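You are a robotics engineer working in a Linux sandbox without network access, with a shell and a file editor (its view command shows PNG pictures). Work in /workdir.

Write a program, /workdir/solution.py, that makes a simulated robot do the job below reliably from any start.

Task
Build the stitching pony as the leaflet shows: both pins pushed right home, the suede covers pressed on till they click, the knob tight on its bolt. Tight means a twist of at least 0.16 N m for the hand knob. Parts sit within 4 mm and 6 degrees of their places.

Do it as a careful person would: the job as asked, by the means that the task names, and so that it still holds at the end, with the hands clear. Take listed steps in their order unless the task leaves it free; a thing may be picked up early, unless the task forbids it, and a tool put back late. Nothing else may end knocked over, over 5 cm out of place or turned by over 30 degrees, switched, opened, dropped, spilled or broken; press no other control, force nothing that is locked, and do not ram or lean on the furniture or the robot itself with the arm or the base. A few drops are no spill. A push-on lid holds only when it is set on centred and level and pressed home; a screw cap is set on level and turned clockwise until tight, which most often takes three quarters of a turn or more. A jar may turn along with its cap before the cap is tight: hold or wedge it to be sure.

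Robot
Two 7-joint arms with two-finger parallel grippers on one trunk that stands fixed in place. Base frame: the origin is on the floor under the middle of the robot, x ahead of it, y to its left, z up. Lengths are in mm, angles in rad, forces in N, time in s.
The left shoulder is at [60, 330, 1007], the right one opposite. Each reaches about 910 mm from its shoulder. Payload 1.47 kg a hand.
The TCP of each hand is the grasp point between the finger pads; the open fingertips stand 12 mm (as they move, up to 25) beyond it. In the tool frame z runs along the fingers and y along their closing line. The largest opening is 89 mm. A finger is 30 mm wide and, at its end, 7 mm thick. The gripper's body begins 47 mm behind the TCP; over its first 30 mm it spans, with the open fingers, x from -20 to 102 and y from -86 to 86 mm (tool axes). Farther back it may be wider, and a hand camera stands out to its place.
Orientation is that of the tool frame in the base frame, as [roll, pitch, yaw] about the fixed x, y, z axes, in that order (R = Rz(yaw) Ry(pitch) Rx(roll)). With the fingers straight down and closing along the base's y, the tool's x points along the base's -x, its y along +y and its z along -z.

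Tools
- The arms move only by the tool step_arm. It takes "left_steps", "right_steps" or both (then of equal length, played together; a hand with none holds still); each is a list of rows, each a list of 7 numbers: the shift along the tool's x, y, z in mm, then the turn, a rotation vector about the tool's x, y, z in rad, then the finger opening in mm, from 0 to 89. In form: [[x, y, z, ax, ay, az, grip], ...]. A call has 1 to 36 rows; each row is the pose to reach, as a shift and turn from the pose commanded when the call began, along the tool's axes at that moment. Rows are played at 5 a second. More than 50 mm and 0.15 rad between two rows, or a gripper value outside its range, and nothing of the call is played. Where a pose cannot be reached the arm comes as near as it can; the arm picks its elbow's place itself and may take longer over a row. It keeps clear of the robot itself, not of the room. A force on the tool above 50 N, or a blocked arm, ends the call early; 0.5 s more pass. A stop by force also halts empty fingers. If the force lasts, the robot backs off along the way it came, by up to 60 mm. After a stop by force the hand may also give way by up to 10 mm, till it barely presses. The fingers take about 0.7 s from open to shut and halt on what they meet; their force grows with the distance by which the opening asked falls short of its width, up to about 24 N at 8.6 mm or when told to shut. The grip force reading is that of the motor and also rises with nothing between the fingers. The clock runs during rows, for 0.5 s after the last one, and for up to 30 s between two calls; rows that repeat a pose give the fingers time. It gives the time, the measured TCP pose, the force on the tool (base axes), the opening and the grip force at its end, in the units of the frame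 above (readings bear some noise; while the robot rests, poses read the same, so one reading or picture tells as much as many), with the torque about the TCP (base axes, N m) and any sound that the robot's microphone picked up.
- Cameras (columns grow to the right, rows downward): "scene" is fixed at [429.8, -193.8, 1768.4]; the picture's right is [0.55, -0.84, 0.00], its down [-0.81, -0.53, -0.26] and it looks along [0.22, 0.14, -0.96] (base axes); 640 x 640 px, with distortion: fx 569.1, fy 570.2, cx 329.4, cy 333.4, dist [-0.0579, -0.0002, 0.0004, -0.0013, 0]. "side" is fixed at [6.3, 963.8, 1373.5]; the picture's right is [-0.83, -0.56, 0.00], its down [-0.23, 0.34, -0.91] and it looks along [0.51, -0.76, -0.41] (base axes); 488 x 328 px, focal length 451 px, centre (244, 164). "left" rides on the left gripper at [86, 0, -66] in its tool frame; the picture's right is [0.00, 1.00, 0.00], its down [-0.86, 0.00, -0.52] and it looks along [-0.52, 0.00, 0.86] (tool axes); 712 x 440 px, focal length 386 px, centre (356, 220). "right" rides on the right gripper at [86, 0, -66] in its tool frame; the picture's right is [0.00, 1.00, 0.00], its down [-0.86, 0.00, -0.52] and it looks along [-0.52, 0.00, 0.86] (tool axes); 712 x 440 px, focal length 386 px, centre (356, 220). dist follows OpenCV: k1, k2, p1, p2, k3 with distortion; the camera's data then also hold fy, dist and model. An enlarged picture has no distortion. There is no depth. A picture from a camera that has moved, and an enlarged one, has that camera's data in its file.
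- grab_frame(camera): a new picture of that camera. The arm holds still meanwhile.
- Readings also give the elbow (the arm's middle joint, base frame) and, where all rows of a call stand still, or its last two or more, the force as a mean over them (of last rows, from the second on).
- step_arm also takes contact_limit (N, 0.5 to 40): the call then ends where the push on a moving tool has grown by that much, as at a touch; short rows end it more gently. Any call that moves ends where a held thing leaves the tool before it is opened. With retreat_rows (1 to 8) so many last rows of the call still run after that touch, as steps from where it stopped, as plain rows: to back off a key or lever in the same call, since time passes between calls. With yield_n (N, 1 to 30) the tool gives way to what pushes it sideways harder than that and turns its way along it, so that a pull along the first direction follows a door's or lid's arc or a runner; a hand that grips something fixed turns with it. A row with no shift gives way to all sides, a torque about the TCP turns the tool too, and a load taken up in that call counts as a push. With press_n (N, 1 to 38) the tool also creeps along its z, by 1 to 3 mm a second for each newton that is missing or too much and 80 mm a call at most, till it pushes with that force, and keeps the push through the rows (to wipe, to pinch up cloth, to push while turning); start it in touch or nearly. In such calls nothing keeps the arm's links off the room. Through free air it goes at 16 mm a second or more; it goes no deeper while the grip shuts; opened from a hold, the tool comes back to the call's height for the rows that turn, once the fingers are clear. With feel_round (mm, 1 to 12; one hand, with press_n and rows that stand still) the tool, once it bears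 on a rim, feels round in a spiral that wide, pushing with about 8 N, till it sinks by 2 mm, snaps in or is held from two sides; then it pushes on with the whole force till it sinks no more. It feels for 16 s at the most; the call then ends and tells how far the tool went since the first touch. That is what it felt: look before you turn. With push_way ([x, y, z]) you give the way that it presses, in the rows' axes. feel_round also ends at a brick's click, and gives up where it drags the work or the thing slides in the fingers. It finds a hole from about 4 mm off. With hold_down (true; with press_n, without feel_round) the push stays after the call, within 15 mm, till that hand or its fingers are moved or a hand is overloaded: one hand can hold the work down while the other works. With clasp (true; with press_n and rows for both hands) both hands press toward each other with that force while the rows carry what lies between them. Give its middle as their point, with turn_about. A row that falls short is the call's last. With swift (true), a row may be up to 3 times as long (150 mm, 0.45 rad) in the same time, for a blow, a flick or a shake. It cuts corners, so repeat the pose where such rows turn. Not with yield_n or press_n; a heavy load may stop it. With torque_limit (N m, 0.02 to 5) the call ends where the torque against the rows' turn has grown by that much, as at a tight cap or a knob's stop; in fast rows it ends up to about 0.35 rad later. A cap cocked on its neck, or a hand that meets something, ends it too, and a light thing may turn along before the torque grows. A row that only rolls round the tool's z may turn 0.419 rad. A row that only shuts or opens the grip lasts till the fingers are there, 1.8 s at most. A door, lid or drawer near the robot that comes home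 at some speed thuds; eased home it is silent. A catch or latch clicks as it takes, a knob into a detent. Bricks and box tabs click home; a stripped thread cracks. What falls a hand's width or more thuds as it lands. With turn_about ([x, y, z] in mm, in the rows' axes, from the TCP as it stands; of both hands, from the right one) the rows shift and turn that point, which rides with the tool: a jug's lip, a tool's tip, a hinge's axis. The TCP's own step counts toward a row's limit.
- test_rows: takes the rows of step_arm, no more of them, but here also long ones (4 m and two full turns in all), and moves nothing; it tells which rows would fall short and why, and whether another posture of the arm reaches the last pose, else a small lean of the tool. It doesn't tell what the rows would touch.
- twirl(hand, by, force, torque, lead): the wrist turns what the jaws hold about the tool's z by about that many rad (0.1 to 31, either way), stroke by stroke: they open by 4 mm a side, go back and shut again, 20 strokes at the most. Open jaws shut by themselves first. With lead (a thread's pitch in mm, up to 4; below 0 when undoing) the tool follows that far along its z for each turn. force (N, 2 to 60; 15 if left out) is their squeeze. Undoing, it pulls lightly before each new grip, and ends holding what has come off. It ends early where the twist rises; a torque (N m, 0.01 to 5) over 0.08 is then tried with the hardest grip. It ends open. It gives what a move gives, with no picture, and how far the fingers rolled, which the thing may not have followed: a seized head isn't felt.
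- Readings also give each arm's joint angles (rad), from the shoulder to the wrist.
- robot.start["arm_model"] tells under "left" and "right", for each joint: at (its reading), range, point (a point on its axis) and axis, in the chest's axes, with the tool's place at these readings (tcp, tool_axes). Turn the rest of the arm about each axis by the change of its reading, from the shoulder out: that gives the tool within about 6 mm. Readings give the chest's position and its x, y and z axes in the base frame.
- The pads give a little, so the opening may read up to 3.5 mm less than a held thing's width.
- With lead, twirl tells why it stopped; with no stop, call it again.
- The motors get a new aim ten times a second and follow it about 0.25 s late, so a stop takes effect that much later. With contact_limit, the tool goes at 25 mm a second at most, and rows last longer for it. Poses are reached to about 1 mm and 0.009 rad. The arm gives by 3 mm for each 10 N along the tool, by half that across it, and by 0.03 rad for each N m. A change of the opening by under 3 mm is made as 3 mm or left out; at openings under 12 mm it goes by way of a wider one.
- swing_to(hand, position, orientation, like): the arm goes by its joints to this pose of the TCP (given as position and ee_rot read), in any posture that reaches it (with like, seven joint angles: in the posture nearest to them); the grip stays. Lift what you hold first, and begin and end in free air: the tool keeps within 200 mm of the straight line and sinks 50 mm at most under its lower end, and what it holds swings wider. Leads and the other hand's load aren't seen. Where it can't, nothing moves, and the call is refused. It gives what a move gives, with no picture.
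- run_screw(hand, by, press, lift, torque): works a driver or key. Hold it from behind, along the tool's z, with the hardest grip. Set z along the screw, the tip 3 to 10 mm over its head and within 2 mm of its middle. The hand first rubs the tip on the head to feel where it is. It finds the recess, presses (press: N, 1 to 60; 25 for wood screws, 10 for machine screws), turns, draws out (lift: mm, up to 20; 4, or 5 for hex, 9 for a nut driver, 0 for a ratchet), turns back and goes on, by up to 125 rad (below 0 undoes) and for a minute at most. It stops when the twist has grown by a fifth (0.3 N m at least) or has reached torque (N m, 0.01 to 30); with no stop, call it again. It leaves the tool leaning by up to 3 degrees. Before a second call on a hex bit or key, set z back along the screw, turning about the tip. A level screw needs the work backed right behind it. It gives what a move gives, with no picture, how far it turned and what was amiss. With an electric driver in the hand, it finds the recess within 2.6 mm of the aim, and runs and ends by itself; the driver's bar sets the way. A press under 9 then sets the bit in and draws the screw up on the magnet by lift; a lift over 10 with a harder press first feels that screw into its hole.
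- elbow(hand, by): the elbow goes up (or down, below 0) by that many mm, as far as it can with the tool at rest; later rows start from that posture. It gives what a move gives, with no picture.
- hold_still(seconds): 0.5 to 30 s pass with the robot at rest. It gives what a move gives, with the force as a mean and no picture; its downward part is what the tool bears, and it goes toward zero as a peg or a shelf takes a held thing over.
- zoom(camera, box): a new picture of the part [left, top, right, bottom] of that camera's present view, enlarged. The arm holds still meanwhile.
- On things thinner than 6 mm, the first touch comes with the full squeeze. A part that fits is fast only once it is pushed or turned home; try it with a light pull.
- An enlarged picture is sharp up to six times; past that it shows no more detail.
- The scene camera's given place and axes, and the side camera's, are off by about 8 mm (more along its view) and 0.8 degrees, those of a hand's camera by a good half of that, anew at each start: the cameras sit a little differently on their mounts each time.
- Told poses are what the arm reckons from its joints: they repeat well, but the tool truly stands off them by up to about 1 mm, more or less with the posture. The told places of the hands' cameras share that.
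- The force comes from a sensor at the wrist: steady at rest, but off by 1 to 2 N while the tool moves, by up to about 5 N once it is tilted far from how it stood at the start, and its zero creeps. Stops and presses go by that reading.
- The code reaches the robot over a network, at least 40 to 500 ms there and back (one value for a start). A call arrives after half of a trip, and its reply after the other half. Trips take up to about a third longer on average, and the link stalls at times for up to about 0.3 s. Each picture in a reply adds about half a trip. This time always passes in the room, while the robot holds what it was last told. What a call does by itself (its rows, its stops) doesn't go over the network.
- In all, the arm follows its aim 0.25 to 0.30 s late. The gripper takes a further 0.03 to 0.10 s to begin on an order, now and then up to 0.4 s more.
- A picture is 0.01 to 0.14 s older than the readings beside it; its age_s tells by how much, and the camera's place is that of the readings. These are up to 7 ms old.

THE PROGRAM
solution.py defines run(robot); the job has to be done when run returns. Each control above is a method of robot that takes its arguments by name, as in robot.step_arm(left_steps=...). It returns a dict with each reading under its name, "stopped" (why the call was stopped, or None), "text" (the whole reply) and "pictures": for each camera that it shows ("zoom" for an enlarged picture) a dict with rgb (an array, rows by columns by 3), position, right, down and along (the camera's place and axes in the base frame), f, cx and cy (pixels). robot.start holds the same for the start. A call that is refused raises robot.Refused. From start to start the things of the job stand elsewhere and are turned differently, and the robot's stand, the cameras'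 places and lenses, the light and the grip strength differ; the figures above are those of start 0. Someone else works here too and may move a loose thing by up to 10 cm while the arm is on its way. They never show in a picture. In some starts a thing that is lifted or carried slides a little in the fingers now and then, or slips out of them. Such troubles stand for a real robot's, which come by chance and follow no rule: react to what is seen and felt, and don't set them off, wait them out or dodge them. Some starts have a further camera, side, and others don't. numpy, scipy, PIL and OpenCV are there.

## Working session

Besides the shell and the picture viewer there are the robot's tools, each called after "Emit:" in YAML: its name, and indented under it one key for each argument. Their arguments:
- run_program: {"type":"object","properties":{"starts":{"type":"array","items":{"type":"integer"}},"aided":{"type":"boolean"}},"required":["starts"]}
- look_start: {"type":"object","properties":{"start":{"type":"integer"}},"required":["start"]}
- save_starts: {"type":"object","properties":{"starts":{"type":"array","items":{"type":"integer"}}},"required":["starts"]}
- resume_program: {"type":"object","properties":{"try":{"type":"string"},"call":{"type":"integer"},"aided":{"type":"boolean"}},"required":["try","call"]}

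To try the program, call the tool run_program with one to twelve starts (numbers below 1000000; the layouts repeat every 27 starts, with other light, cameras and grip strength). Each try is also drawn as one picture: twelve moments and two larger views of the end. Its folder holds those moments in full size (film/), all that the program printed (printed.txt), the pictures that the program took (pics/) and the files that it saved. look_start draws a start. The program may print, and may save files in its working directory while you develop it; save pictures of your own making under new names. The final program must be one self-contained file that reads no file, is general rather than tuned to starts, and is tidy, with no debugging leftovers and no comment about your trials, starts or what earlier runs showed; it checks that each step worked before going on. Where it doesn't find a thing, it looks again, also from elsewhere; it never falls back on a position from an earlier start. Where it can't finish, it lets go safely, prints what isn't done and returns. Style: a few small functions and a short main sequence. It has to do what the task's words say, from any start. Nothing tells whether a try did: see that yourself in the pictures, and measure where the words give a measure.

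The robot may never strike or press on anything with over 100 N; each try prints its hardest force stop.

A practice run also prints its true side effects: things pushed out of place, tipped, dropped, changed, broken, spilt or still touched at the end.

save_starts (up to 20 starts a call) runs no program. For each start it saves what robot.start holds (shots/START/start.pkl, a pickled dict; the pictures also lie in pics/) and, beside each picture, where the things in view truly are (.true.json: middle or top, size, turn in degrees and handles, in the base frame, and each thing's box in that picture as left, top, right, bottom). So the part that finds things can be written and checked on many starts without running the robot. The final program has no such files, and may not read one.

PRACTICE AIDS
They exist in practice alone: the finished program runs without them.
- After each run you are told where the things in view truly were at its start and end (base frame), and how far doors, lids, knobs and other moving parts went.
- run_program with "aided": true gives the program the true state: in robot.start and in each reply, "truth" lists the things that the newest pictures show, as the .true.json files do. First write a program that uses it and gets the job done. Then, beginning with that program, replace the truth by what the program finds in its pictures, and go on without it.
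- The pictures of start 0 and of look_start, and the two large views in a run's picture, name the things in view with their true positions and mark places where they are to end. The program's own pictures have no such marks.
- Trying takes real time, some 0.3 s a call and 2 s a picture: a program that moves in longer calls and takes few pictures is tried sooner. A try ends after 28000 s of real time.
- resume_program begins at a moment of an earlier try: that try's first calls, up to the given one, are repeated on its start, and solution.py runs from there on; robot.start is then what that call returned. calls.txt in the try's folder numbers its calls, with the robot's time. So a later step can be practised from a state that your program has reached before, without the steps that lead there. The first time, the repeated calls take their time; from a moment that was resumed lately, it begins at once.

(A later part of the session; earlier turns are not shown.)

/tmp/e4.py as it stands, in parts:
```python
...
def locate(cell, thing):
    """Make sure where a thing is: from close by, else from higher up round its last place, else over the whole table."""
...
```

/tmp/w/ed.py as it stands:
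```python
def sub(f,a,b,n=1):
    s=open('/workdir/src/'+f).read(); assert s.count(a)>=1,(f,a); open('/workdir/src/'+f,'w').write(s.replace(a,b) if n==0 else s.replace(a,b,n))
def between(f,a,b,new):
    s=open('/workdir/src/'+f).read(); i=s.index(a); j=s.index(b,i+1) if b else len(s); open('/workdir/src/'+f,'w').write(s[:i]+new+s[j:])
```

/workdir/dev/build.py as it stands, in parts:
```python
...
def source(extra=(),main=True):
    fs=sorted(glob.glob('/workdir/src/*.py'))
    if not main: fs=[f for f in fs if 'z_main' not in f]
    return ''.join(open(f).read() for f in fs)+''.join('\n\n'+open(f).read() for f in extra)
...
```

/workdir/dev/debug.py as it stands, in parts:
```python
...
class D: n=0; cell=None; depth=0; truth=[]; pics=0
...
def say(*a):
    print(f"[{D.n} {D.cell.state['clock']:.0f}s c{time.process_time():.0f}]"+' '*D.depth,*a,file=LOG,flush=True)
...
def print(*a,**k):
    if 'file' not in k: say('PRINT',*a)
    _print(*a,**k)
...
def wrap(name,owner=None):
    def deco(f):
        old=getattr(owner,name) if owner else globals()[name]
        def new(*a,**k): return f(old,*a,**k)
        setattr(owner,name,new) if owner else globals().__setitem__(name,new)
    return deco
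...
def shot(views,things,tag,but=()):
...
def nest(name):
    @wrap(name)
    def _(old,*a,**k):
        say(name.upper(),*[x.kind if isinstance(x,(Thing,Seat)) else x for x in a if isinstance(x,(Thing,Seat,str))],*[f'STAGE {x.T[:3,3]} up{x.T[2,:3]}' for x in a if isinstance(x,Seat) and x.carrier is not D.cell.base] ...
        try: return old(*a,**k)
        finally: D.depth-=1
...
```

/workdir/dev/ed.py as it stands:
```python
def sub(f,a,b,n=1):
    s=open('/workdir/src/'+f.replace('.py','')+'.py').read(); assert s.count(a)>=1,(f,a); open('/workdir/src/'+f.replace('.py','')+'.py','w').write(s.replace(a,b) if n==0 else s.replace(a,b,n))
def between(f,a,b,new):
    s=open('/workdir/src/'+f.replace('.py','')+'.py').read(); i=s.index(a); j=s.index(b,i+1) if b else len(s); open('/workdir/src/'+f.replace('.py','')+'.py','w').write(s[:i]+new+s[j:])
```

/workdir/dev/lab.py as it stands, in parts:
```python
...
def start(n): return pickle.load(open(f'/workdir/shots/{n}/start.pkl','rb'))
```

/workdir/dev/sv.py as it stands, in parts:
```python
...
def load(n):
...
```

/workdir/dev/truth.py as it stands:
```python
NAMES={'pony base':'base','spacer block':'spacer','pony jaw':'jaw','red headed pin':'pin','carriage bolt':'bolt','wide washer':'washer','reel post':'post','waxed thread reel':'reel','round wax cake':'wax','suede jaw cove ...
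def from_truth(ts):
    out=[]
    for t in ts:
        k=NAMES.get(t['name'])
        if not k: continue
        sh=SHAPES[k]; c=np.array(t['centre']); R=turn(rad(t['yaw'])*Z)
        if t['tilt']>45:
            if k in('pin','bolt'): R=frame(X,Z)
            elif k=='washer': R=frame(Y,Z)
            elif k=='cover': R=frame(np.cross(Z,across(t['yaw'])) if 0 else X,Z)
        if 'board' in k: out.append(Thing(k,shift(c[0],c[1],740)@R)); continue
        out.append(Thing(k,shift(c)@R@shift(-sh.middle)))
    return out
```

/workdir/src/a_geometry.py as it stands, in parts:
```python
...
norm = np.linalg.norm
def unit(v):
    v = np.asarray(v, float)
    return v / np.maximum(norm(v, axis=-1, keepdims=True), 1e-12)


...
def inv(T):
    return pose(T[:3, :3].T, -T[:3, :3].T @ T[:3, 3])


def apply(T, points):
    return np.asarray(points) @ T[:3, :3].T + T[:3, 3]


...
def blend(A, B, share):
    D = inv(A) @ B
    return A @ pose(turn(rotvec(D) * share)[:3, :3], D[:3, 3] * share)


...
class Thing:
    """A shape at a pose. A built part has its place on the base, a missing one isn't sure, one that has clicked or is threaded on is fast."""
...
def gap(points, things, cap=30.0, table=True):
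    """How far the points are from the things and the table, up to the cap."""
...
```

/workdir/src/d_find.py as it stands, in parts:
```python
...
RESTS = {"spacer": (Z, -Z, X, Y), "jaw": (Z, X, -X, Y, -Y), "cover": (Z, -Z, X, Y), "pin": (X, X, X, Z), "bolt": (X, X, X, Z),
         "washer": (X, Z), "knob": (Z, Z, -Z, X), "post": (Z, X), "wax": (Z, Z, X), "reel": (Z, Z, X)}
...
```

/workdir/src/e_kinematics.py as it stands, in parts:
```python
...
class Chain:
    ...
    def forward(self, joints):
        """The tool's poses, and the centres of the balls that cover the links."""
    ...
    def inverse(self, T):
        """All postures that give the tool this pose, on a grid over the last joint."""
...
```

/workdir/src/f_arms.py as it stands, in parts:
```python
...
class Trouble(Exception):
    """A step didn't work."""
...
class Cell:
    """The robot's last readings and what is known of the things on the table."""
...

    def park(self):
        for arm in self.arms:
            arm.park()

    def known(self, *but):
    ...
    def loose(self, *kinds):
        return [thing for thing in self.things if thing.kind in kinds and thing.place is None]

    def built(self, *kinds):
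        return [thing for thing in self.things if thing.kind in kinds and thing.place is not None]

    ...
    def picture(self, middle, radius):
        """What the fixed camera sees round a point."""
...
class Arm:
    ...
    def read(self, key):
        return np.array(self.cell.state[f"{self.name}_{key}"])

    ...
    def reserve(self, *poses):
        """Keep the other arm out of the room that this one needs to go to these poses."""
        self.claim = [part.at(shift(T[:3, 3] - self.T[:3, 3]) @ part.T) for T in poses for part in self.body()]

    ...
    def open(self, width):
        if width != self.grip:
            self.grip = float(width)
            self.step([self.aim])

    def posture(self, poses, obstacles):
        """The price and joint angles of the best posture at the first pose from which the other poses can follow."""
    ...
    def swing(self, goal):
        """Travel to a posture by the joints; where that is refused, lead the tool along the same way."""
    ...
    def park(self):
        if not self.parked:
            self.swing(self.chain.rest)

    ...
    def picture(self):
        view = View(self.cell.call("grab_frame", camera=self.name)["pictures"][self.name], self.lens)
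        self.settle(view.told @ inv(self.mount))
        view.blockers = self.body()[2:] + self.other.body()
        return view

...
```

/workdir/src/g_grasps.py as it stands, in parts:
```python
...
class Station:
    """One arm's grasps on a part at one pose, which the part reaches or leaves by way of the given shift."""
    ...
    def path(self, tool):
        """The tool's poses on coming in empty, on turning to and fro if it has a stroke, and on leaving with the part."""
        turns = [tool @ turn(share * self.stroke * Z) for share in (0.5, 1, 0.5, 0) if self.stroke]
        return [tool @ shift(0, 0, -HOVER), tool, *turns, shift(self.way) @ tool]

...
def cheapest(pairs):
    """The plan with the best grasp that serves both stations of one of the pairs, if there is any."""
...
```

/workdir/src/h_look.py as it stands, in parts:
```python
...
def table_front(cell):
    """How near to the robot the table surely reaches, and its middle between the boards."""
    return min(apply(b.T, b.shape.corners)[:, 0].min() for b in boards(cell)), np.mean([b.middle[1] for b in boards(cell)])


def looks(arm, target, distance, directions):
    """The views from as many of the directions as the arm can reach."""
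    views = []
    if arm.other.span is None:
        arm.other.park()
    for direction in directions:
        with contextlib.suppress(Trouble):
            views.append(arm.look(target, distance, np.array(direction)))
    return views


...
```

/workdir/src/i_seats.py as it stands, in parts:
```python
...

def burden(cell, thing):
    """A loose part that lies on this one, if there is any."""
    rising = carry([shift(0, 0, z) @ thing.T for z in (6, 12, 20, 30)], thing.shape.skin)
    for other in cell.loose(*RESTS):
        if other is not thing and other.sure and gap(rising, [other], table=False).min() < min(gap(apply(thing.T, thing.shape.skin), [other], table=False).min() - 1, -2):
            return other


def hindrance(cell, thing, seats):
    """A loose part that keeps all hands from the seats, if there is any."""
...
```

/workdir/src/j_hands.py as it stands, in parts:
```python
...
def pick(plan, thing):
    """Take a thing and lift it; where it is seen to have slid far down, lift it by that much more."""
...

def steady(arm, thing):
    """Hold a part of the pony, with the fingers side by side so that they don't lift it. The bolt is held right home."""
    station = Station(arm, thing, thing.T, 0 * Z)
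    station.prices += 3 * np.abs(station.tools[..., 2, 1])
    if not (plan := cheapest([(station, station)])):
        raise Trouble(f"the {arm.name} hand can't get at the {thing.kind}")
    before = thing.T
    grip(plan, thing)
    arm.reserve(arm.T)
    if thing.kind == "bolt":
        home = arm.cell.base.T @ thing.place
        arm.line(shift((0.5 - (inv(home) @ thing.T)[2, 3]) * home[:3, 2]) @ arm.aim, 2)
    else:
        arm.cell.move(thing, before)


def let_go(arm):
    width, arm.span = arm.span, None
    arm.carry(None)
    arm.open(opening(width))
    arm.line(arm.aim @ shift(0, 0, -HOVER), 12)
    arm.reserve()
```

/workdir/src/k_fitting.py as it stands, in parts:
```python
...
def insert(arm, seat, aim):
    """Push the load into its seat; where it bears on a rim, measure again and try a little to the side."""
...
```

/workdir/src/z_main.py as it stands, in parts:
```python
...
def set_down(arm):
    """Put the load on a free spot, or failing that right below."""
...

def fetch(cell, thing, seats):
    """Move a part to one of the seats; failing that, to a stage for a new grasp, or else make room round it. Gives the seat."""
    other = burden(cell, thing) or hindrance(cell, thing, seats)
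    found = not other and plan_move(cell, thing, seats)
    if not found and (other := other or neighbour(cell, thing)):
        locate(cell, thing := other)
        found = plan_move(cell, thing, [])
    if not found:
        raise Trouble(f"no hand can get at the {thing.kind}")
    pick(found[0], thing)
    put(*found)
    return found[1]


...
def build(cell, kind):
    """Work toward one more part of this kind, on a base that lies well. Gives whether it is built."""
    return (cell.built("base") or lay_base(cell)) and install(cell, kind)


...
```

View /tmp/m.jpg

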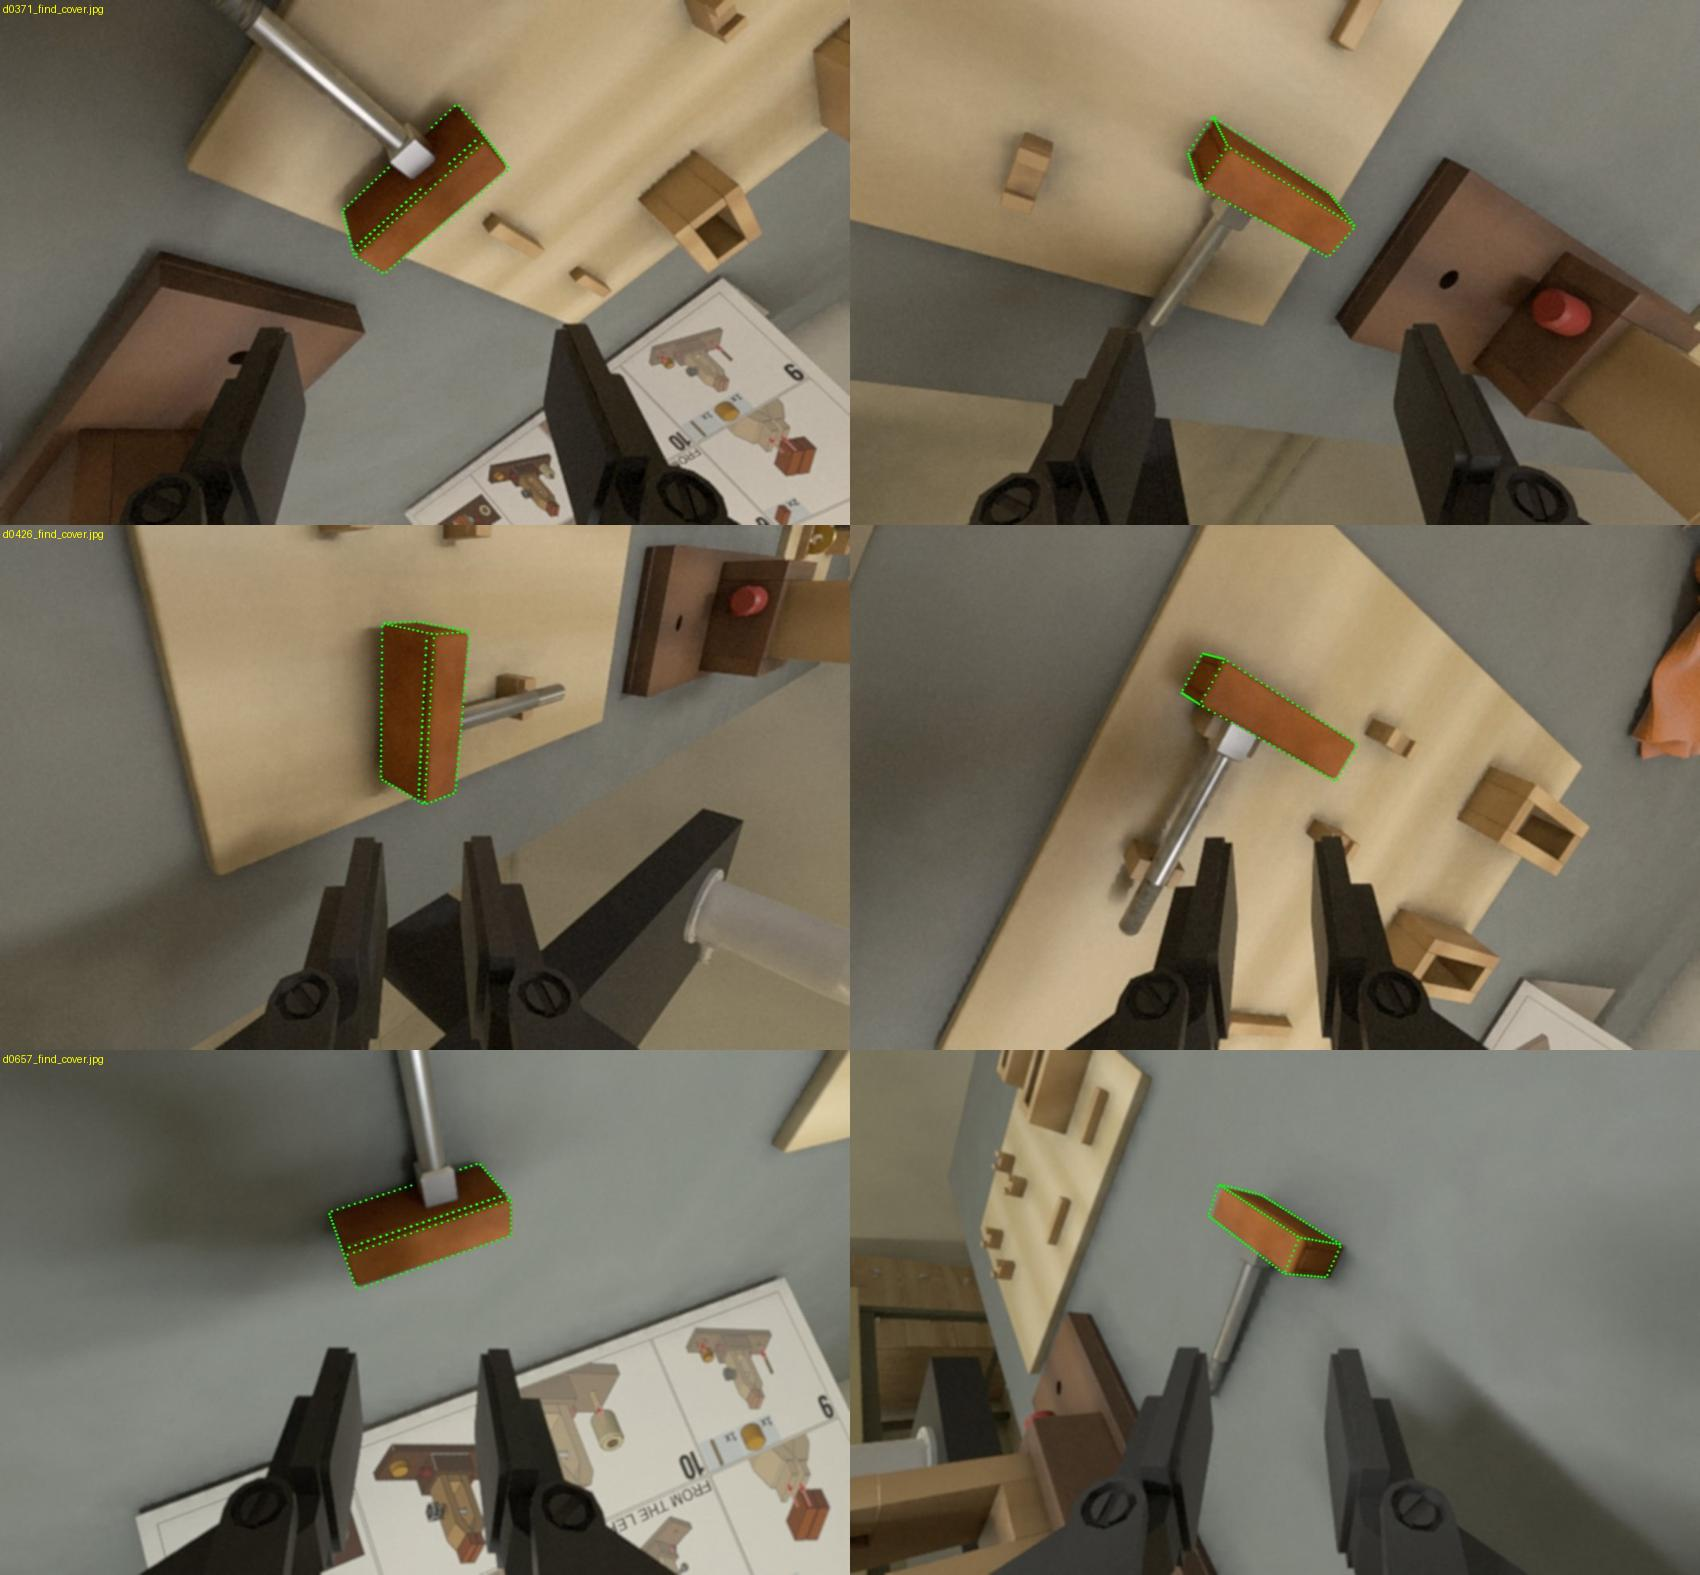

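```bash
cd /workdir; ls runs/041_start34/*.pkl; cat dev/build.py dev/pics.py | head -60; sed -n 1,60p dev/fake.py; grep -A0 "truly, at the start" -r runs/041_start34/*.txt | head -2 | cut -c1-1500
```

```text
runs/041_start34/ck108.pkl
runs/041_start34/ck156.pkl
runs/041_start34/ck190.pkl
runs/041_start34/ck248.pkl
runs/041_start34/ck323.pkl
runs/041_start34/ck361.pkl
runs/041_start34/ck52.pkl
runs/041_start34/rec.pkl
import glob,sys
def source(extra=(),main=True):
    fs=sorted(glob.glob('/workdir/src/*.py'))
    if not main: fs=[f for f in fs if 'z_main' not in f]
    return ''.join(open(f).read() for f in fs)+''.join('\n\n'+open(f).read() for f in extra)
if __name__=='__main__':
    open('/workdir/solution.py','w').write(source(sys.argv[1:]))
exec(open('/workdir/dev/sv.py').read())
def crop(v,things,c,radius,size):
    (u,w),z=v.project(c); h=radius*v.f/max(z,20); s=size/2/h; M=np.array([[s,0,size/2-s*u],[0,s,size/2-s*w]])
    im=cv2.warpAffine(np.clip(255*(v.rgb/255.)**0.75,0,255).astype(np.uint8),M,(size,size),flags=cv2.INTER_CUBIC)
    for t,col in zip(things,((0,255,0),(0,200,255),(255,0,255),(255,255,0))*5):
        P=apply(t.T,t.shape.outline(apply(inv(t.T),v.eye))[:,:3])
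        if not len(P): continue
        P=P[in_sight(P,v.eye,[o for o in things if o is not t]+v.blockers)]; uv,z=v.project(P)
        for p in uv[z>20]@M[:,:2].T+M[:,2]:
            if abs(p).max()<2000: cv2.circle(im,(int(p[0]*16),int(p[1]*16)),16,col,-1,cv2.LINE_AA,4)
    return im
"""python3 dev/fake.py START : dry-run solution.py on a kinematic stand-in"""
import sys,os,pickle,numpy as np,time
G={}
class Refused(Exception): pass
class Fake:
    Refused=Refused
    def __init__(s,n,G):
        s.G=G; s.start=pickle.load(open(f'/workdir/shots/{n}/start.pkl','rb')); s.s={k:v for k,v in s.start.items() if k not in('pictures',)}
        s.ch={h:G['Chain'](s.s['arm_model'][h],s.s['chest position']) for h in('left','right')}; s.n=0
    def T(s,h): return s.G['pose'](s.G['Rotation'].from_euler('xyz',s.s[h+'_ee_rot']).as_matrix(),s.s[h+'_position'])
    def put(s,h,T,like):
        Q=s.ch[h].inverse(T)
        if len(Q):
            q=Q[np.abs(Q-like).max(1).argmin()]; s.s[h+'_joint angles']=q.tolist()
        else: print('FAKE: out of reach',h,T[:3,3].round())
        s.s[h+'_position']=T[:3,3].tolist(); s.s[h+'_ee_rot']=s.G['Rotation'].from_matrix(T[:3,:3]).as_euler('xyz').tolist()
    def reply(s,**k): s.n+=1; return dict(s.s,stopped=None,text='',pictures=k)
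    def step_arm(s,**k):
        for h in s.ch:
            if h+'_steps' in k:
                rows=np.array(k[h+'_steps']); assert len(rows)<=36; T0=s.T(h); last=np.eye(4)
                for r in rows:
                    D=s.G['shift'](r[:3])@s.G['turn'](r[3:6]); E=s.G['inv'](last)@D; w=s.G['rotvec'](E); last=D
                    assert np.linalg.norm(E[:3,3])<=50 and (np.linalg.norm(w)<=.15 or np.linalg.norm(w[:2])<1e-3),r
                    s.put(h,T0@D,np.array(s.s[h+'_joint angles']))
                s.s[h+'_width']=max(r[6],s.G.get('FAKE_WIDTH',[20])[0]) if r[6]==0 else r[6]; s.s['clock']+=.5+.2*len(rows)
        return s.reply()
    def swing_to(s,hand,position,orientation,like):
        s.put(hand,s.G['pose'](s.G['Rotation'].from_euler('xyz',orientation).as_matrix(),position),np.array(like)); s.s['clock']+=2; return s.reply()
    def pic(s,camera):
        if camera=='scene': return dict(s.start['pictures']['scene'])
        C=s.T(camera)@s.G['CAMERA']
        return dict(rgb=np.full((440,712,3),99,np.uint8),f=386.,cx=356,cy=220,position=C[:3,3],right=C[:3,0],down=C[:3,1],along=C[:3,2])
    def grab_frame(s,camera): return s.reply(**{camera:s.pic(camera)})
    def zoom(s,camera,box): return s.reply(zoom=s.pic(camera))
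    def __getattr__(s,n): return lambda **k: s.reply()
if __name__=='__main__':
    os.makedirs('/tmp/fake',exist_ok=True); os.chdir('/tmp/fake')
    src=open('/workdir/solution.py').read().replace("open(f'/workdir/dev/ck/{tag}.pkl','wb')","open(f'/tmp/fake/{tag}.pkl','wb')")
    src=src.replace('assert ','_=')
    src=src.replace('cell=Cell(robot); N[0]','cell=Cell(robot); [robot.put(a.name,a.chain.forward(a.chain.rest)[0],a.chain.rest) for a in cell.arms]; cell.state.update(robot.s); N[0]')
    exec(compile(src,'/workdir/solution.py','exec'),G); r=Fake(int(sys.argv[1]),G); t=time.time(); G['run'](r); print('calls',r.n,'cpu',round(time.time()-t))
```

```bash
cd /workdir; python3 - <<'E'
exec(open('dev/ed.py').read())
sub('f_arms','''    def park(self):
        if not self.parked:
            self.swing(self.chain.rest)''','''    def park(self):
        """Get out of the way, unless the hand holds something."""
        if self.span is None and not self.parked:
            self.swing(self.chain.rest)''')
sub('h_look','''    if arm.other.span is None:
        arm.other.park()
''','''    arm.other.park()
''')
sub('j_hands','''def steady(arm, thing):
    """Hold a part of the pony, with the fingers side by side so that they don't lift it. The bolt is held right home."""
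    station = Station(arm, thing, thing.T, 0 * Z)
    station.prices += 3 * np.abs(station.tools[..., 2, 1])
''','''def steady(arm, thing, lean=0 * Z):
    """Hold a part where it is, with the fingers side by side so that they don't lift it. A built bolt is held right home."""
    station = Station(arm, thing, thing.T, 0 * Z)
    station.prices += 3 * np.abs(station.tools[..., 2, 1]) + norm(lean) - station.tools[..., :3, 2] @ lean
''')
sub('j_hands','''    if thing.kind == "bolt":
        home = arm''','''    if thing in arm.cell.built("bolt"):
        home = arm''')
sub('i_seats','''def burden(cell, thing):''','''def caught_in(cell, thing):
    """A loose part that reaches far into this one, if there is any."""
    return next((other for other in cell.loose(*RESTS) if other is not thing and other.sure
                 and gap(apply(other.T, other.shape.skin), [thing], table=False).min() < -5), None)


def burden(cell, thing):''')
sub('z_main','''def fetch(cell, thing, seats):''','''def untangle(cell, cover, caught):
    """Pull a cover off a part that is caught in it, while the other hand holds that part, and put it down."""
    arm = cell.arms[cell.random.integers(2)]
    cell.park()
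    steady(arm.other, caught, 8 * unit(cover.middle - caught.middle))
    station = Station(arm, cover, cover.T, 40 * unit(cover.T[:3, 2] + 0.2 * Z))
    if not (plan := cheapest([(station, station)])):
        raise Trouble(f"the {arm.name} hand can't get at the cover")
    pick(plan, cover)
    let_go(arm.other)
    arm.other.park()
    set_down(arm)


def fetch(cell, thing, seats):''')
E
cat > /tmp/u1.py <<'E'
import sys; sys.path.insert(0,'/workdir/dev')
import build,pickle,types,time
exec(build.source())
np.set_printoptions(precision=2,suppress=True,linewidth=200)
for ck in ('ck52','ck361'):
  d=pickle.load(open(f'/workdir/runs/041_start34/{ck}.pkl','rb'))
  for k in (0,1):
    cell=Cell(types.SimpleNamespace(start=d['start'])); cell.state.update(d['state'])
    for kind,T,p,s,f in d['things']: t=Thing(kind,T); t.place,t.sure,t.fast=p,s,f; cell.things.append(t)
    cell.base=cell.things[0]; cell.front=table_front(cell)[0]
    for a in cell.arms: cell.state[a.name+'_joint angles']=a.chain.rest; a.T=a.aim=a.chain.forward(a.chain.rest)[0]
    cover=[c for c in cell.loose('cover') if caught_in(cell,c)][0]; bolt=caught_in(cell,cover)
    if k==0: print([(t.kind,caught_in(cell,t).kind) for t in cell.loose(*RESTS) if caught_in(cell,t)], gap(apply(bolt.T,bolt.shape.skin),[cover],table=False).min())
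    arm=cell.arms[k]; o=arm.other; lean=8*unit(cover.middle-bolt.middle)
    st=Station(o,bolt,bolt.T,0*Z); st.prices+=3*np.abs(st.tools[...,2,1])+norm(lean)-st.tools[...,:3,2]@lean
    p=cheapest([(st,st)])
    if not p: print(ck,o.name,'no hold'); continue
    print(ck,'holder',o.name,round(p.price,1),p.width,'z',p.start[:3,2],'local',(inv(bolt.T)@p.start)[:3,3])
    q=o.posture(st.path(p.start),st.obstacles)[1]; J=o.chain.inverse(p.start); q=J[norm(J-q,axis=1).argmin()]
    cell.state[o.name+'_joint angles']=q; o.T=p.start; cell.state[o.name+'_width']=8; o.reserve(o.T)
    st=Station(arm,cover,cover.T,40*unit(cover.T[:3,2]+0.2*Z)); p=cheapest([(st,st)])
    print('   puller',p and (round(p.price,1),p.width,p.start[:3,2],(inv(cover.T)@p.start)[:3,3]))
E
export OMP_NUM_THREADS=1 OPENBLAS_NUM_THREADS=1; python3 /tmp/u1.py
```

```text
[('cover', 'bolt')] -6.7796769322625785
ck52 right no hold
ck52 left no hold
[('cover', 'bolt')] -6.7796769322625785
ck361 holder right 28.8 8 z [ 0.66  0.17 -0.74] local [25.98  0.   36.14]
   puller (np.float64(5.9), np.float64(54.5), array([-0.61,  0.05, -0.79]), array([ 4.02, -0.  , 28.92]))
ck361 holder left 29.7 8 z [ 0.66  0.17 -0.74] local [25.98  0.   36.14]
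   puller None
```

```bash
cd /workdir; python3 - <<'E'
exec(open('dev/ed.py').read())
sub('z_main','''    other = burden(cell, thing) or hindrance(cell, thing, seats)
''','''    if thing.kind == "cover" and (other := caught_in(cell, thing)):
        locate(cell, other)
        return untangle(cell, thing, other)
    other = burden(cell, thing) or hindrance(cell, thing, seats)
''')
E
cat > dev/exp7.py <<'E'
nest('untangle')
D.most=5
D.stop='washer'
@wrap('line',Arm)
def _(old,arm,T,pace=35,**k):
    if arm.load and arm.other.span is not None and not D.cell.built('bolt') and arm.load.kind=='cover' and pace==8:
        A=arm.aim
        for s in np.linspace(0,1,11)[1:]:
            r=old(arm,blend(A,T,s),2); say('PULL',round(s,2),'gone',(arm.T-A)[:3,3],'F',arm.read('force'),'w',arm.read('width'),'other',arm.other.read('force'),arm.other.read('width'),r)
            if round(s*10)%3==1: shot([arm.picture(),arm.other.picture()],[arm.load],'pull')
            if r: return r
        return
    return old(arm,T,pace,**k)
E
python3 dev/build.py dev/debug.py dev/exp7.py
```

```text
(no output)
```

Emit:
run_program:
  starts: [61,88]
  aided: true

```text
start 61: the program ran to its end; ended at 1299 s after 824 calls; force stops 2, the hardest at 74 N; side effects: sp base on the floor; sp jaw0 on the floor; sp cover0 on the floor; sp jaw1 on the floor; picture: runs/045_start61/film.png
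truly, at the start (base frame, mm): pony base middle [656.0, -114.0, 769.0], turned -166.0 degrees; spacer block middle [695.0, 26.0, 768.0], turned 54.0 degrees; pony jaw middle [435.0, 211.0, 755.0], turned -23.0 degrees; red headed pin middle [561.0, 322.0, 766.0], turned 92.0 degrees; pony jaw middle [607.0, 301.0, 844.0], turned -19.0 degrees; red headed pin middle [493.0, -383.0, 765.0], turned 179.0 degrees; carriage bolt middle [474.0, 167.0, 755.0], turned -155.0 degrees; wide washer middle [571.0, -263.0, 763.0], turned -179.0 degrees; reel post middle [574.0, -418.0, 784.0], turned 91.0 degrees; waxed thread reel middle [674.0, -416.0, 772.0], turned 91.0 degrees; round wax cake middle [672.0, -336.0, 762.0], turned 91.0 degrees; suede jaw cover middle [699.0, 100.0, 753.0], turned -90.0 degrees; suede jaw cover middle [515.0, 156.0, 762.0], turned 175.0 degrees; hand knob middle [599.0, -345.0, 762.0], turned 143.0 degrees; jaw board middle [585.0, 240.0, 758.0], turned -90.0 degrees
truly, at the end (base frame, mm): pony base middle [196.0, -225.0, 72.0], turned -51.0 degrees; spacer block middle [211.0, -211.0, 67.0], turned 130.0 degrees; pony jaw middle [271.0, -175.0, 47.0], turned 131.0 degrees; red headed pin middle [183.0, -191.0, 65.0], turned 30.0 degrees; pony jaw middle [252.0, -149.0, 52.0], turned -50.0 degrees; red headed pin middle [253.0, -266.0, 59.0], turned -145.0 degrees; carriage bolt middle [499.0, -355.0, 748.0], turned -105.0 degrees; wide washer middle [606.0, -527.0, 763.0], turned -160.0 degrees; reel post middle [656.0, -674.0, 784.0], turned 94.0 degrees; waxed thread reel middle [751.0, -642.0, 772.0], turned 109.0 degrees; round wax cake middle [727.0, -572.0, 762.0], turned 110.0 degrees; suede jaw cover middle [327.0, -110.0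, 30.0], turned 131.0 degrees; suede jaw cover middle [540.0, -344.0, 754.0], turned -155.0 degrees; hand knob middle [656.0, -604.0, 762.0], turned 164.0 degrees; jaw board middle [586.0, 240.0, 758.0], turned -90.0 degrees
Starting this step afresh: the cover is nowhere to be seen
Starting this step afresh: the base is nowhere to be seen
Starting this step afresh: the base is nowhere to be seen
Starting this step afresh: the base is nowhere to be seen
Starting this step afresh: the base is nowhere to be seen
Starting this step afresh: the base is nowhere to be seen
DEV STOP
cpu 293 MB 228

start 88: the program ran to its end; ended at 1424 s after 855 calls; force stops 0; side effects: sp cover1 is still touched; picture: runs/045_start88/film.png
truly, at the start (base frame, mm): pony base middle [656.0, -114.0, 769.0], turned -166.0 degrees; spacer block middle [695.0, 26.0, 768.0], turned 54.0 degrees; pony jaw middle [435.0, 211.0, 755.0], turned -23.0 degrees; red headed pin middle [561.0, 322.0, 766.0], turned 92.0 degrees; pony jaw middle [607.0, 301.0, 844.0], turned -19.0 degrees; red headed pin middle [493.0, -383.0, 765.0], turned 179.0 degrees; carriage bolt middle [474.0, 167.0, 755.0], turned -155.0 degrees; wide washer middle [571.0, -263.0, 763.0], turned -179.0 degrees; reel post middle [574.0, -418.0, 784.0], turned 91.0 degrees; waxed thread reel middle [674.0, -416.0, 772.0], turned 91.0 degrees; round wax cake middle [672.0, -336.0, 762.0], turned 91.0 degrees; suede jaw cover middle [699.0, 100.0, 753.0], turned -90.0 degrees; suede jaw cover middle [515.0, 156.0, 762.0], turned 175.0 degrees; hand knob middle [599.0, -345.0, 762.0], turned 143.0 degrees; pony parts board middle [587.0, -338.0, 754.0], turned -89.0 degrees; jaw board middle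 [585.0, 240.0, 758.0], turned -90.0 degrees
truly, at the end (base frame, mm): pony base middle [511.0, -50.0, 769.0], turned -90.0 degrees; spacer block middle [512.0, -50.0, 786.0], turned 90.0 degrees; pony jaw middle [512.0, -67.0, 861.0], turned 90.0 degrees; red headed pin middle [523.0, -33.0, 782.0], turned 180.0 degrees; pony jaw middle [512.0, -34.0, 861.0], turned -90.0 degrees; red headed pin middle [500.0, -67.0, 782.0], turned -1.0 degrees; carriage bolt middle [520.0, 0.0, 1006.0], turned 151.0 degrees; wide washer middle [571.0, -263.0, 763.0], turned -179.0 degrees; reel post middle [574.0, -418.0, 784.0], turned 91.0 degrees; waxed thread reel middle [674.0, -416.0, 772.0], turned 91.0 degrees; round wax cake middle [672.0, -336.0, 762.0], turned 91.0 degrees; suede jaw cover middle [512.0, -59.0, 949.0], turned 90.0 degrees; suede jaw cover middle [512.0, -42.0, 1010.0], turned 89.0 degrees; hand knob middle [599.0, -345.0, 762.0], turned 143.0 degrees; jaw board middle [586.0, 240.0, 758.0], turned -90.0 degrees; pony parts board middle [587.0, -338.0, 754.0], turned -89.0 degrees
Starting this step afresh: the cover doesn't go in
Starting this step afresh: the cover slipped out of the right hand
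Starting this step afresh: the cover doesn't go in
Starting this step afresh: the cover doesn't go in
Starting this step afresh: the cover doesn't go in
Starting this step afresh: the cover doesn't go in
DEV STOP
cpu 300 MB 228
```

```bash
cd /workdir; n=$(grep -n "UNTANGLE" runs/045_start61/log.txt | head -1 | cut -d: -f1); tail -n +$((n-8)) runs/045_start61/log.txt | grep -v CONTACT | sed 's/ c[0-9]*\]/]/; s/ views//; s/  */ /g' | cut -c1-220 | head -70; grep -n "leant\|hardest\|thud\|stopped" runs/045_start61/log.txt | grep -v CONTACT | cut -c1-250
```

```text
[355 577s] recheck cover d[-0. 0.7 -0.5] r[-0.4 0.2 -0.1] share 0.92/335 3 true[ 0.4 -0.1 0.3]
[355 577s] rest cover short -0.5 fast True
[355 577s] checkpoint 355
[355 577s] INSTALL cover
[355 577s] LOCATE cover
[363 591s] find cover [514.8 154.7 763.9] up [-0.06, -0.01, 1.0] 0.85 2 true[-0.2 -0.3 0.9]
[363 591s] LOCATE bolt
[369 602s] find bolt [474.6 166.3 757.4] up [0.99, 0.08, -0.11] 0.87 2 true[0.6 0.3 2.4]
[369 602s] UNTANGLE cover bolt
[371 610s] STEADY bolt
[371 610s] grip bolt left price 14.4 w 8 z [0.78, -0.0, -0.62] -> [0.78, -0.0, -0.62] local [23.2 0. 41.2]
[375 621s] recheck bolt d[-0.5 -0.2 -0.1] r[-0. -0. 0.1] share 0.81/140 1 true[0.1 0.1 2.3]
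[378 626s] width 8.1 F [-1. 0. 0.5]
[378 626s] grip cover right price 9.1 w 54.5 z [-0.19, 0.03, -0.98] -> [-0.19, 0.03, -0.98] local [-14.9 -0. 24.1]
[382 633s] recheck cover d[ 1.6 -0.7 -1.8] r[ 0.6 -0.4 0.8] share 0.86/176 1 true[-0.6 -0.1 -0.9]
[385 638s] width 54.8 F [-0.2 0.1 -0.3]
[386 640s] PULL 0.1 gone [-0.1 -0.4 2.8] F [ 0.5 0.8 -4.6] w 54.8 other [-1.5 -0.5 3.9] 8.1 None
[389 641s] PULL 0.2 gone [-0.2 -0.2 5.4] F [ 2. -0.1 -9.2] w 54.8 other [-2.7 0. 8. ] 8.1 None
[390 642s] PULL 0.3 gone [-0.8 0.6 12.5] F [-0.3 -1. -6.2] w 54.8 other [-1.4 1.1 7.1] 8.1 None
[391 644s] PULL 0.4 gone [-0.7 -0. 13.9] F [ 0.9 -0.1 -9.8] w 54.8 other [-1.6 0.4 8.5] 8.1 None
[394 645s] PULL 0.5 gone [-1. 0.2 18.4] F [ 0.4 -0.3 -11.1] w 54.8 other [-2. 0.5 11. ] 8.1 None
[395 646s] PULL 0.6 gone [-1.4 -0. 22.9] F [ -0.3 -0.9 -12.5] w 54.8 other [-2. 1. 14.2] 8.1 None
[396 648s] PULL 0.7 gone [-1.5 -0. 26.5] F [ -0.9 -1.5 -13.7] w 54.8 other [-1.1 1.3 14.5] 8.1 None
[399 649s] PULL 0.8 gone [-2. -0.2 29.4] F [ -0.2 -0.9 -15.9] w 54.8 other [-1.5 1.3 16.5] 8.1 None
[400 650s] PULL 0.9 gone [-2.4 -0.5 32.8] F [ -1. -1.8 -17.2] w 54.8 other [-1.9 1.5 18.5] 8.1 None
[401 652s] PULL 1.0 gone [-2.8 -0.6 35.6] F [ -0.2 -1.5 -19.5] w 54.8 other [-2.2 1.7 20.4] 8.1 None
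[404 652s] load cover tool d [-3. -0. 3.5] r [-0.4 17.3 0.2] share 0.89/120 1 true[-1.9 1. 0.3]
[408 662s] SET_DOWN
[408 662s] PUT cover STAGE [ 538.3 -371.1 749. ] up[0. 0. 1.]
[410 667s] > stopped (right hand): the held thing left the tool
[410 667s] INSTALL cover
[410 667s] LOCATE cover
[418 678s] find cover [ 550. -337.8 758.9] up [0.56, 0.23, -0.79] 0.52 4 true[-0. 1.2 11.9]
[419 684s] > heard: snap | stops so far: 1, the hardest at 50 N | stopped (right hand): the force on the tool passed its limit at 50 N (the readings are from after the stop)
[420 685s] > stops so far: 2, the hardest at 74 N | stopped (right hand): the force on the tool passed its limit at 74 N (the readings are from after the stop)
[420 685s] find cover [ 550. -337.8 758.9] up [0.56, 0.23, -0.79] 0.00 0 true[-0. 1.2 11.9]
[429 687s] find cover [ 545.3 -338.4 762.3] up [0.98, 0.02, -0.19] 0.76 8 true[-4.7 0.6 15.3]
[435 700s] find cover [ 534.2 -338.4 772.4] up [0.08, -0.03, 1.0] 0.58 2 true[-0.8 5.6 18.4]
[474 758s] find cover [674.6 511.2 770.4] up [-0.04, -0.89, 0.45] 0.60 15 true[134.6 855.2 16.4]
[482 774s] find cover [675.3 511.4 770.1] up [0.07, -0.93, 0.35] 0.46 2 true[135.3 855.4 16.1]
[482 774s] PRINT Starting this step afresh: the cover is nowhere to be seen
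[482 774s] CLEAR_HANDS
[483 778s] > stops so far: 2, the hardest at 74 N
[485 783s] LOCATE base
[491 792s] find base [405.7 -15. 850.7] up [-0.0, 0.0, 1.0] 0.08 2 true[ -9.3 389. 81.7]
[510 823s] find base [ 328.9 -326.1 850.5] up [-0.0, -0.0, 1.0] 0.10 4 true[ 134.9 -104.1 777.5]
[519 830s] find base [ 723.9 -574.8 850.6] up [-0.0, 0.0, 1.0] 0.19 8 true[ 529.9 -352.8 777.6]
[556 884s] find base [836.2 470.5 850.5] up [-0.0, -0.0, 1.0] 0.19 15 true[641.2 693.5 777.5]
[556 884s] PRINT Starting this step afresh: the base is nowhere to be seen
[556 884s] CLEAR_HANDS
[557 896s] > stops so far: 2, the hardest at 74 N
[560 901s] LOCATE base
[578 926s] find base [278.8 204.5 850.4] up [-0.0, -0.0, 1.0] 0.21 4 true[ 83.8 427.5 778.4]
[587 932s] find base [707.9 520.9 850.4] up [-0.0, -0.0, 1.0] 0.15 8 true[512.9 743.9 778.4]
[624 988s] find base [838.1 471.4 850.6] up [0.0, -0.0, 1.0] 0.19 15 true[643.1 694.4 778.6]
[624 988s] PRINT Starting this step afresh: the base is nowhere to be seen
[624 988s] CLEAR_HANDS
[625 999s] > stops so far: 2, the hardest at 74 N
[628 1004s] LOCATE base
[644 1027s] find base [265.6 223.4 850.5] up [-0.0, 0.0, 1.0] 0.22 4 true[ 70.6 447.4 778.5]
[653 1034s] find base [708. 530.7 850.4] up [-0.0, -0.0, 1.0] 0.17 8 true[513. 754.7 778.4]
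[690 1091s] find base [835.1 470.6 850.5] up [0.0, -0.0, 1.0] 0.20 15 true[639.1 694.6 778.5]
[690 1091s] PRINT Starting this step afresh: the base is nowhere to be seen
[690 1091s] CLEAR_HANDS
[691 1103s] > stops so far: 2, the hardest at 74 N
[694 1108s] LOCATE base
[710 1132s] find base [283.3 208.3 850.4] up [0.0, -0.0, 1.0] 0.18 4 true[ 87.3 432.3 778.4]
[719 1139s] find base [707.7 520.9 850.4] up [-0.0, -0.0, 1.0] 0.15 8 true[511.7 744.9 778.4]
[756 1195s] find base [698.1 507.4 850.5] up [0.0, 0.0, 1.0] 0.23 15 true[502.1 732.4 778.5]
[756 1195s] PRINT Starting this step afresh: the base is nowhere to be seen
205:[410 667s c152]       > stopped (right hand): the held thing left the tool
209:[419 684s c157]     > heard: snap | stops so far: 1, the hardest at 50 N | stopped (right hand): the force on the tool passed its limit at 50 N (the readings are from after the stop)
210:[420 685s c157]     > stops so far: 2, the hardest at 74 N | stopped (right hand): the force on the tool passed its limit at 74 N (the readings are from after the stop)
218:[483 778s c173]    > stops so far: 2, the hardest at 74 N
226:[557 896s c198]    > stops so far: 2, the hardest at 74 N
233:[625 999s c222]    > stops so far: 2, the hardest at 74 N
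240:[691 1103s c246]    > stops so far: 2, the hardest at 74 N
247:[757 1206s c269]    > stops so far: 2, the hardest at 74 N
```

View /workdir/runs/045_start61/film.png

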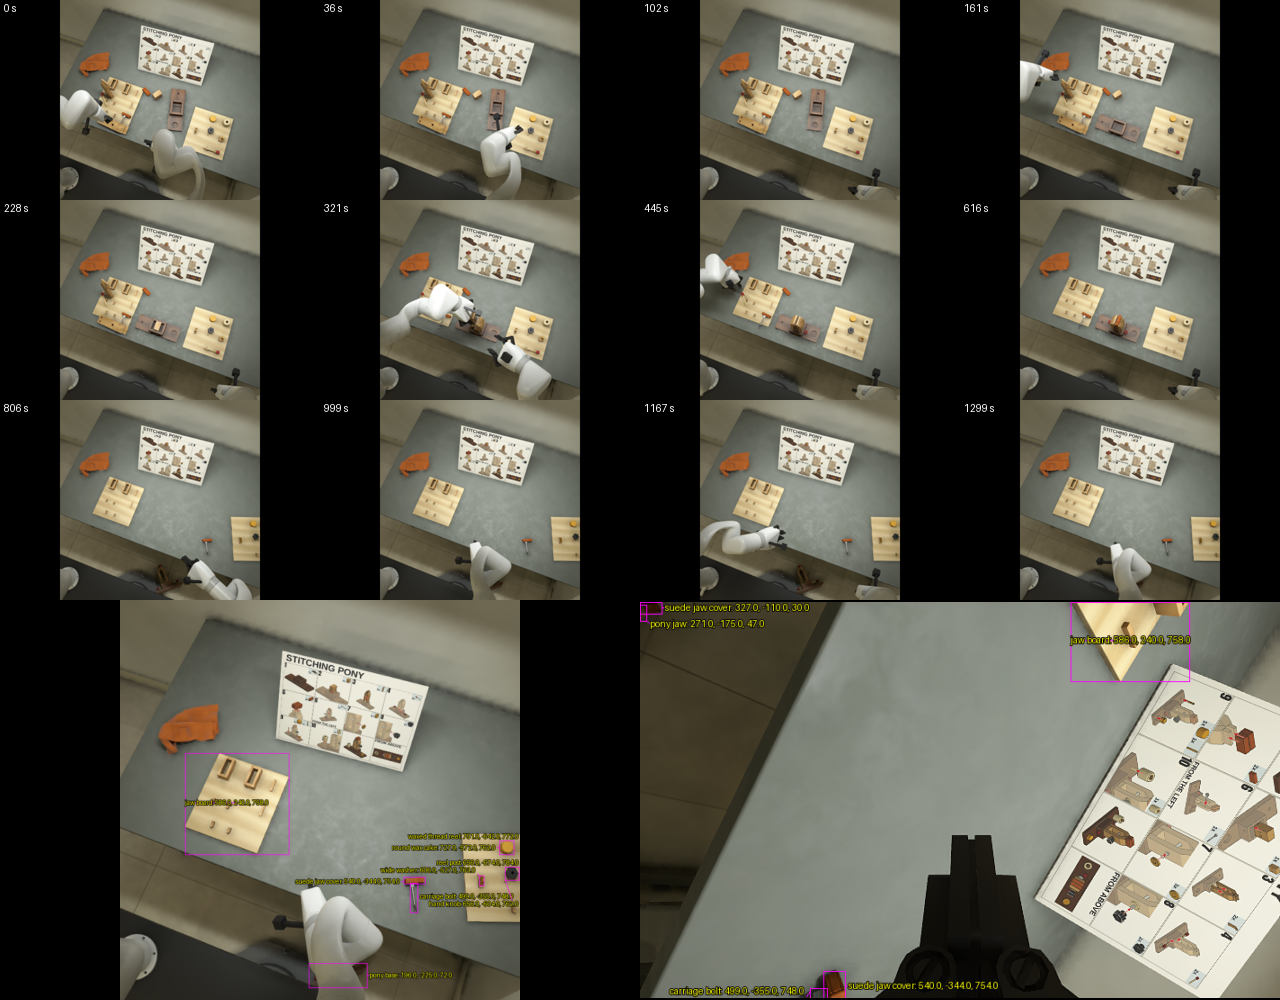

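```bash
cd /workdir; cat dev/film.py | head -20; sed -n 404,422p runs/045_start61/calls.txt | cut -c1-200; python3 dev/film.py 045_start61 386 424; ls runs/045_start61 | grep -E "d0(38|39|40|41|42)"
```

```text
"""python3 dev/film.py RUN a b [width cols] : montage of the program's pictures between calls a and b -> /tmp/m.jpg"""
import sys,glob,cv2,numpy as np,re
run,a,b=sys.argv[1],int(sys.argv[2]),int(sys.argv[3]); W=int(sys.argv[4]) if len(sys.argv)>4 else 480; cols=int(sys.argv[5]) if len(sys.argv)>5 else 4
calls=[l.split() for l in open(f'/workdir/runs/{run}/calls.txt')]; calls=[c for c in calls if c[3] in('zoom','grab_frame')]
fs=sorted([f for f in glob.glob(f'/workdir/runs/{run}/pics/*.png') if not f.split('/')[-1].startswith('000')],key=lambda f:int(f.split('/')[-1].split('_')[0]))
print(len(calls),len(fs)); ims=[]
for c,f in zip(calls,fs):
    if a<=int(c[0])<=b:
        im=cv2.imread(f); im=(255*(im/255.)**0.75).astype(np.uint8); H=W*440//712; s=min(W/im.shape[1],H/im.shape[0]); im=cv2.resize(im,None,fx=s,fy=s,interpolation=cv2.INTER_AREA)
        im=np.pad(im,((0,H+1-im.shape[0]),(0,W+1-im.shape[1]),(0,0))); cv2.putText(im,f'{c[0]} {c[1]}s {f.split("/")[-1][:-4]}',(4,16),0,.5,(0,255,255),1); ims.append(im)
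ims+=[0*ims[0]]*(-len(ims)%cols); cv2.imwrite('/tmp/m.jpg',np.vstack([np.hstack(ims[k:k+cols]) for k in range(0,len(ims),cols)]))
404 651.9 s grab_frame
405 655.1 s step_arm
406 656.7 s step_arm
407 659.6 s swing_to
408 662.3 s swing_to
409 665.1 s swing_to
410 667.2 s swing_to
411 669.5 s swing_to
412 669.6 s zoom
413 673.2 s swing_to
414 673.3 s grab_frame
415 676.4 s swing_to
416 676.5 s grab_frame
417 678.5 s swing_to
418 678.6 s grab_frame
419 683.9 s swing_to
420 685.4 s swing_to
421 687.1 s swing_to
422 687.2 s zoom
320 320
d0382_re_cover.jpg
d0388_pull.jpg
d0393_pull.jpg
d0398_pull.jpg
d0403_pull.jpg
d0404_load_cover.jpg
d0418_find_cover.jpg
```

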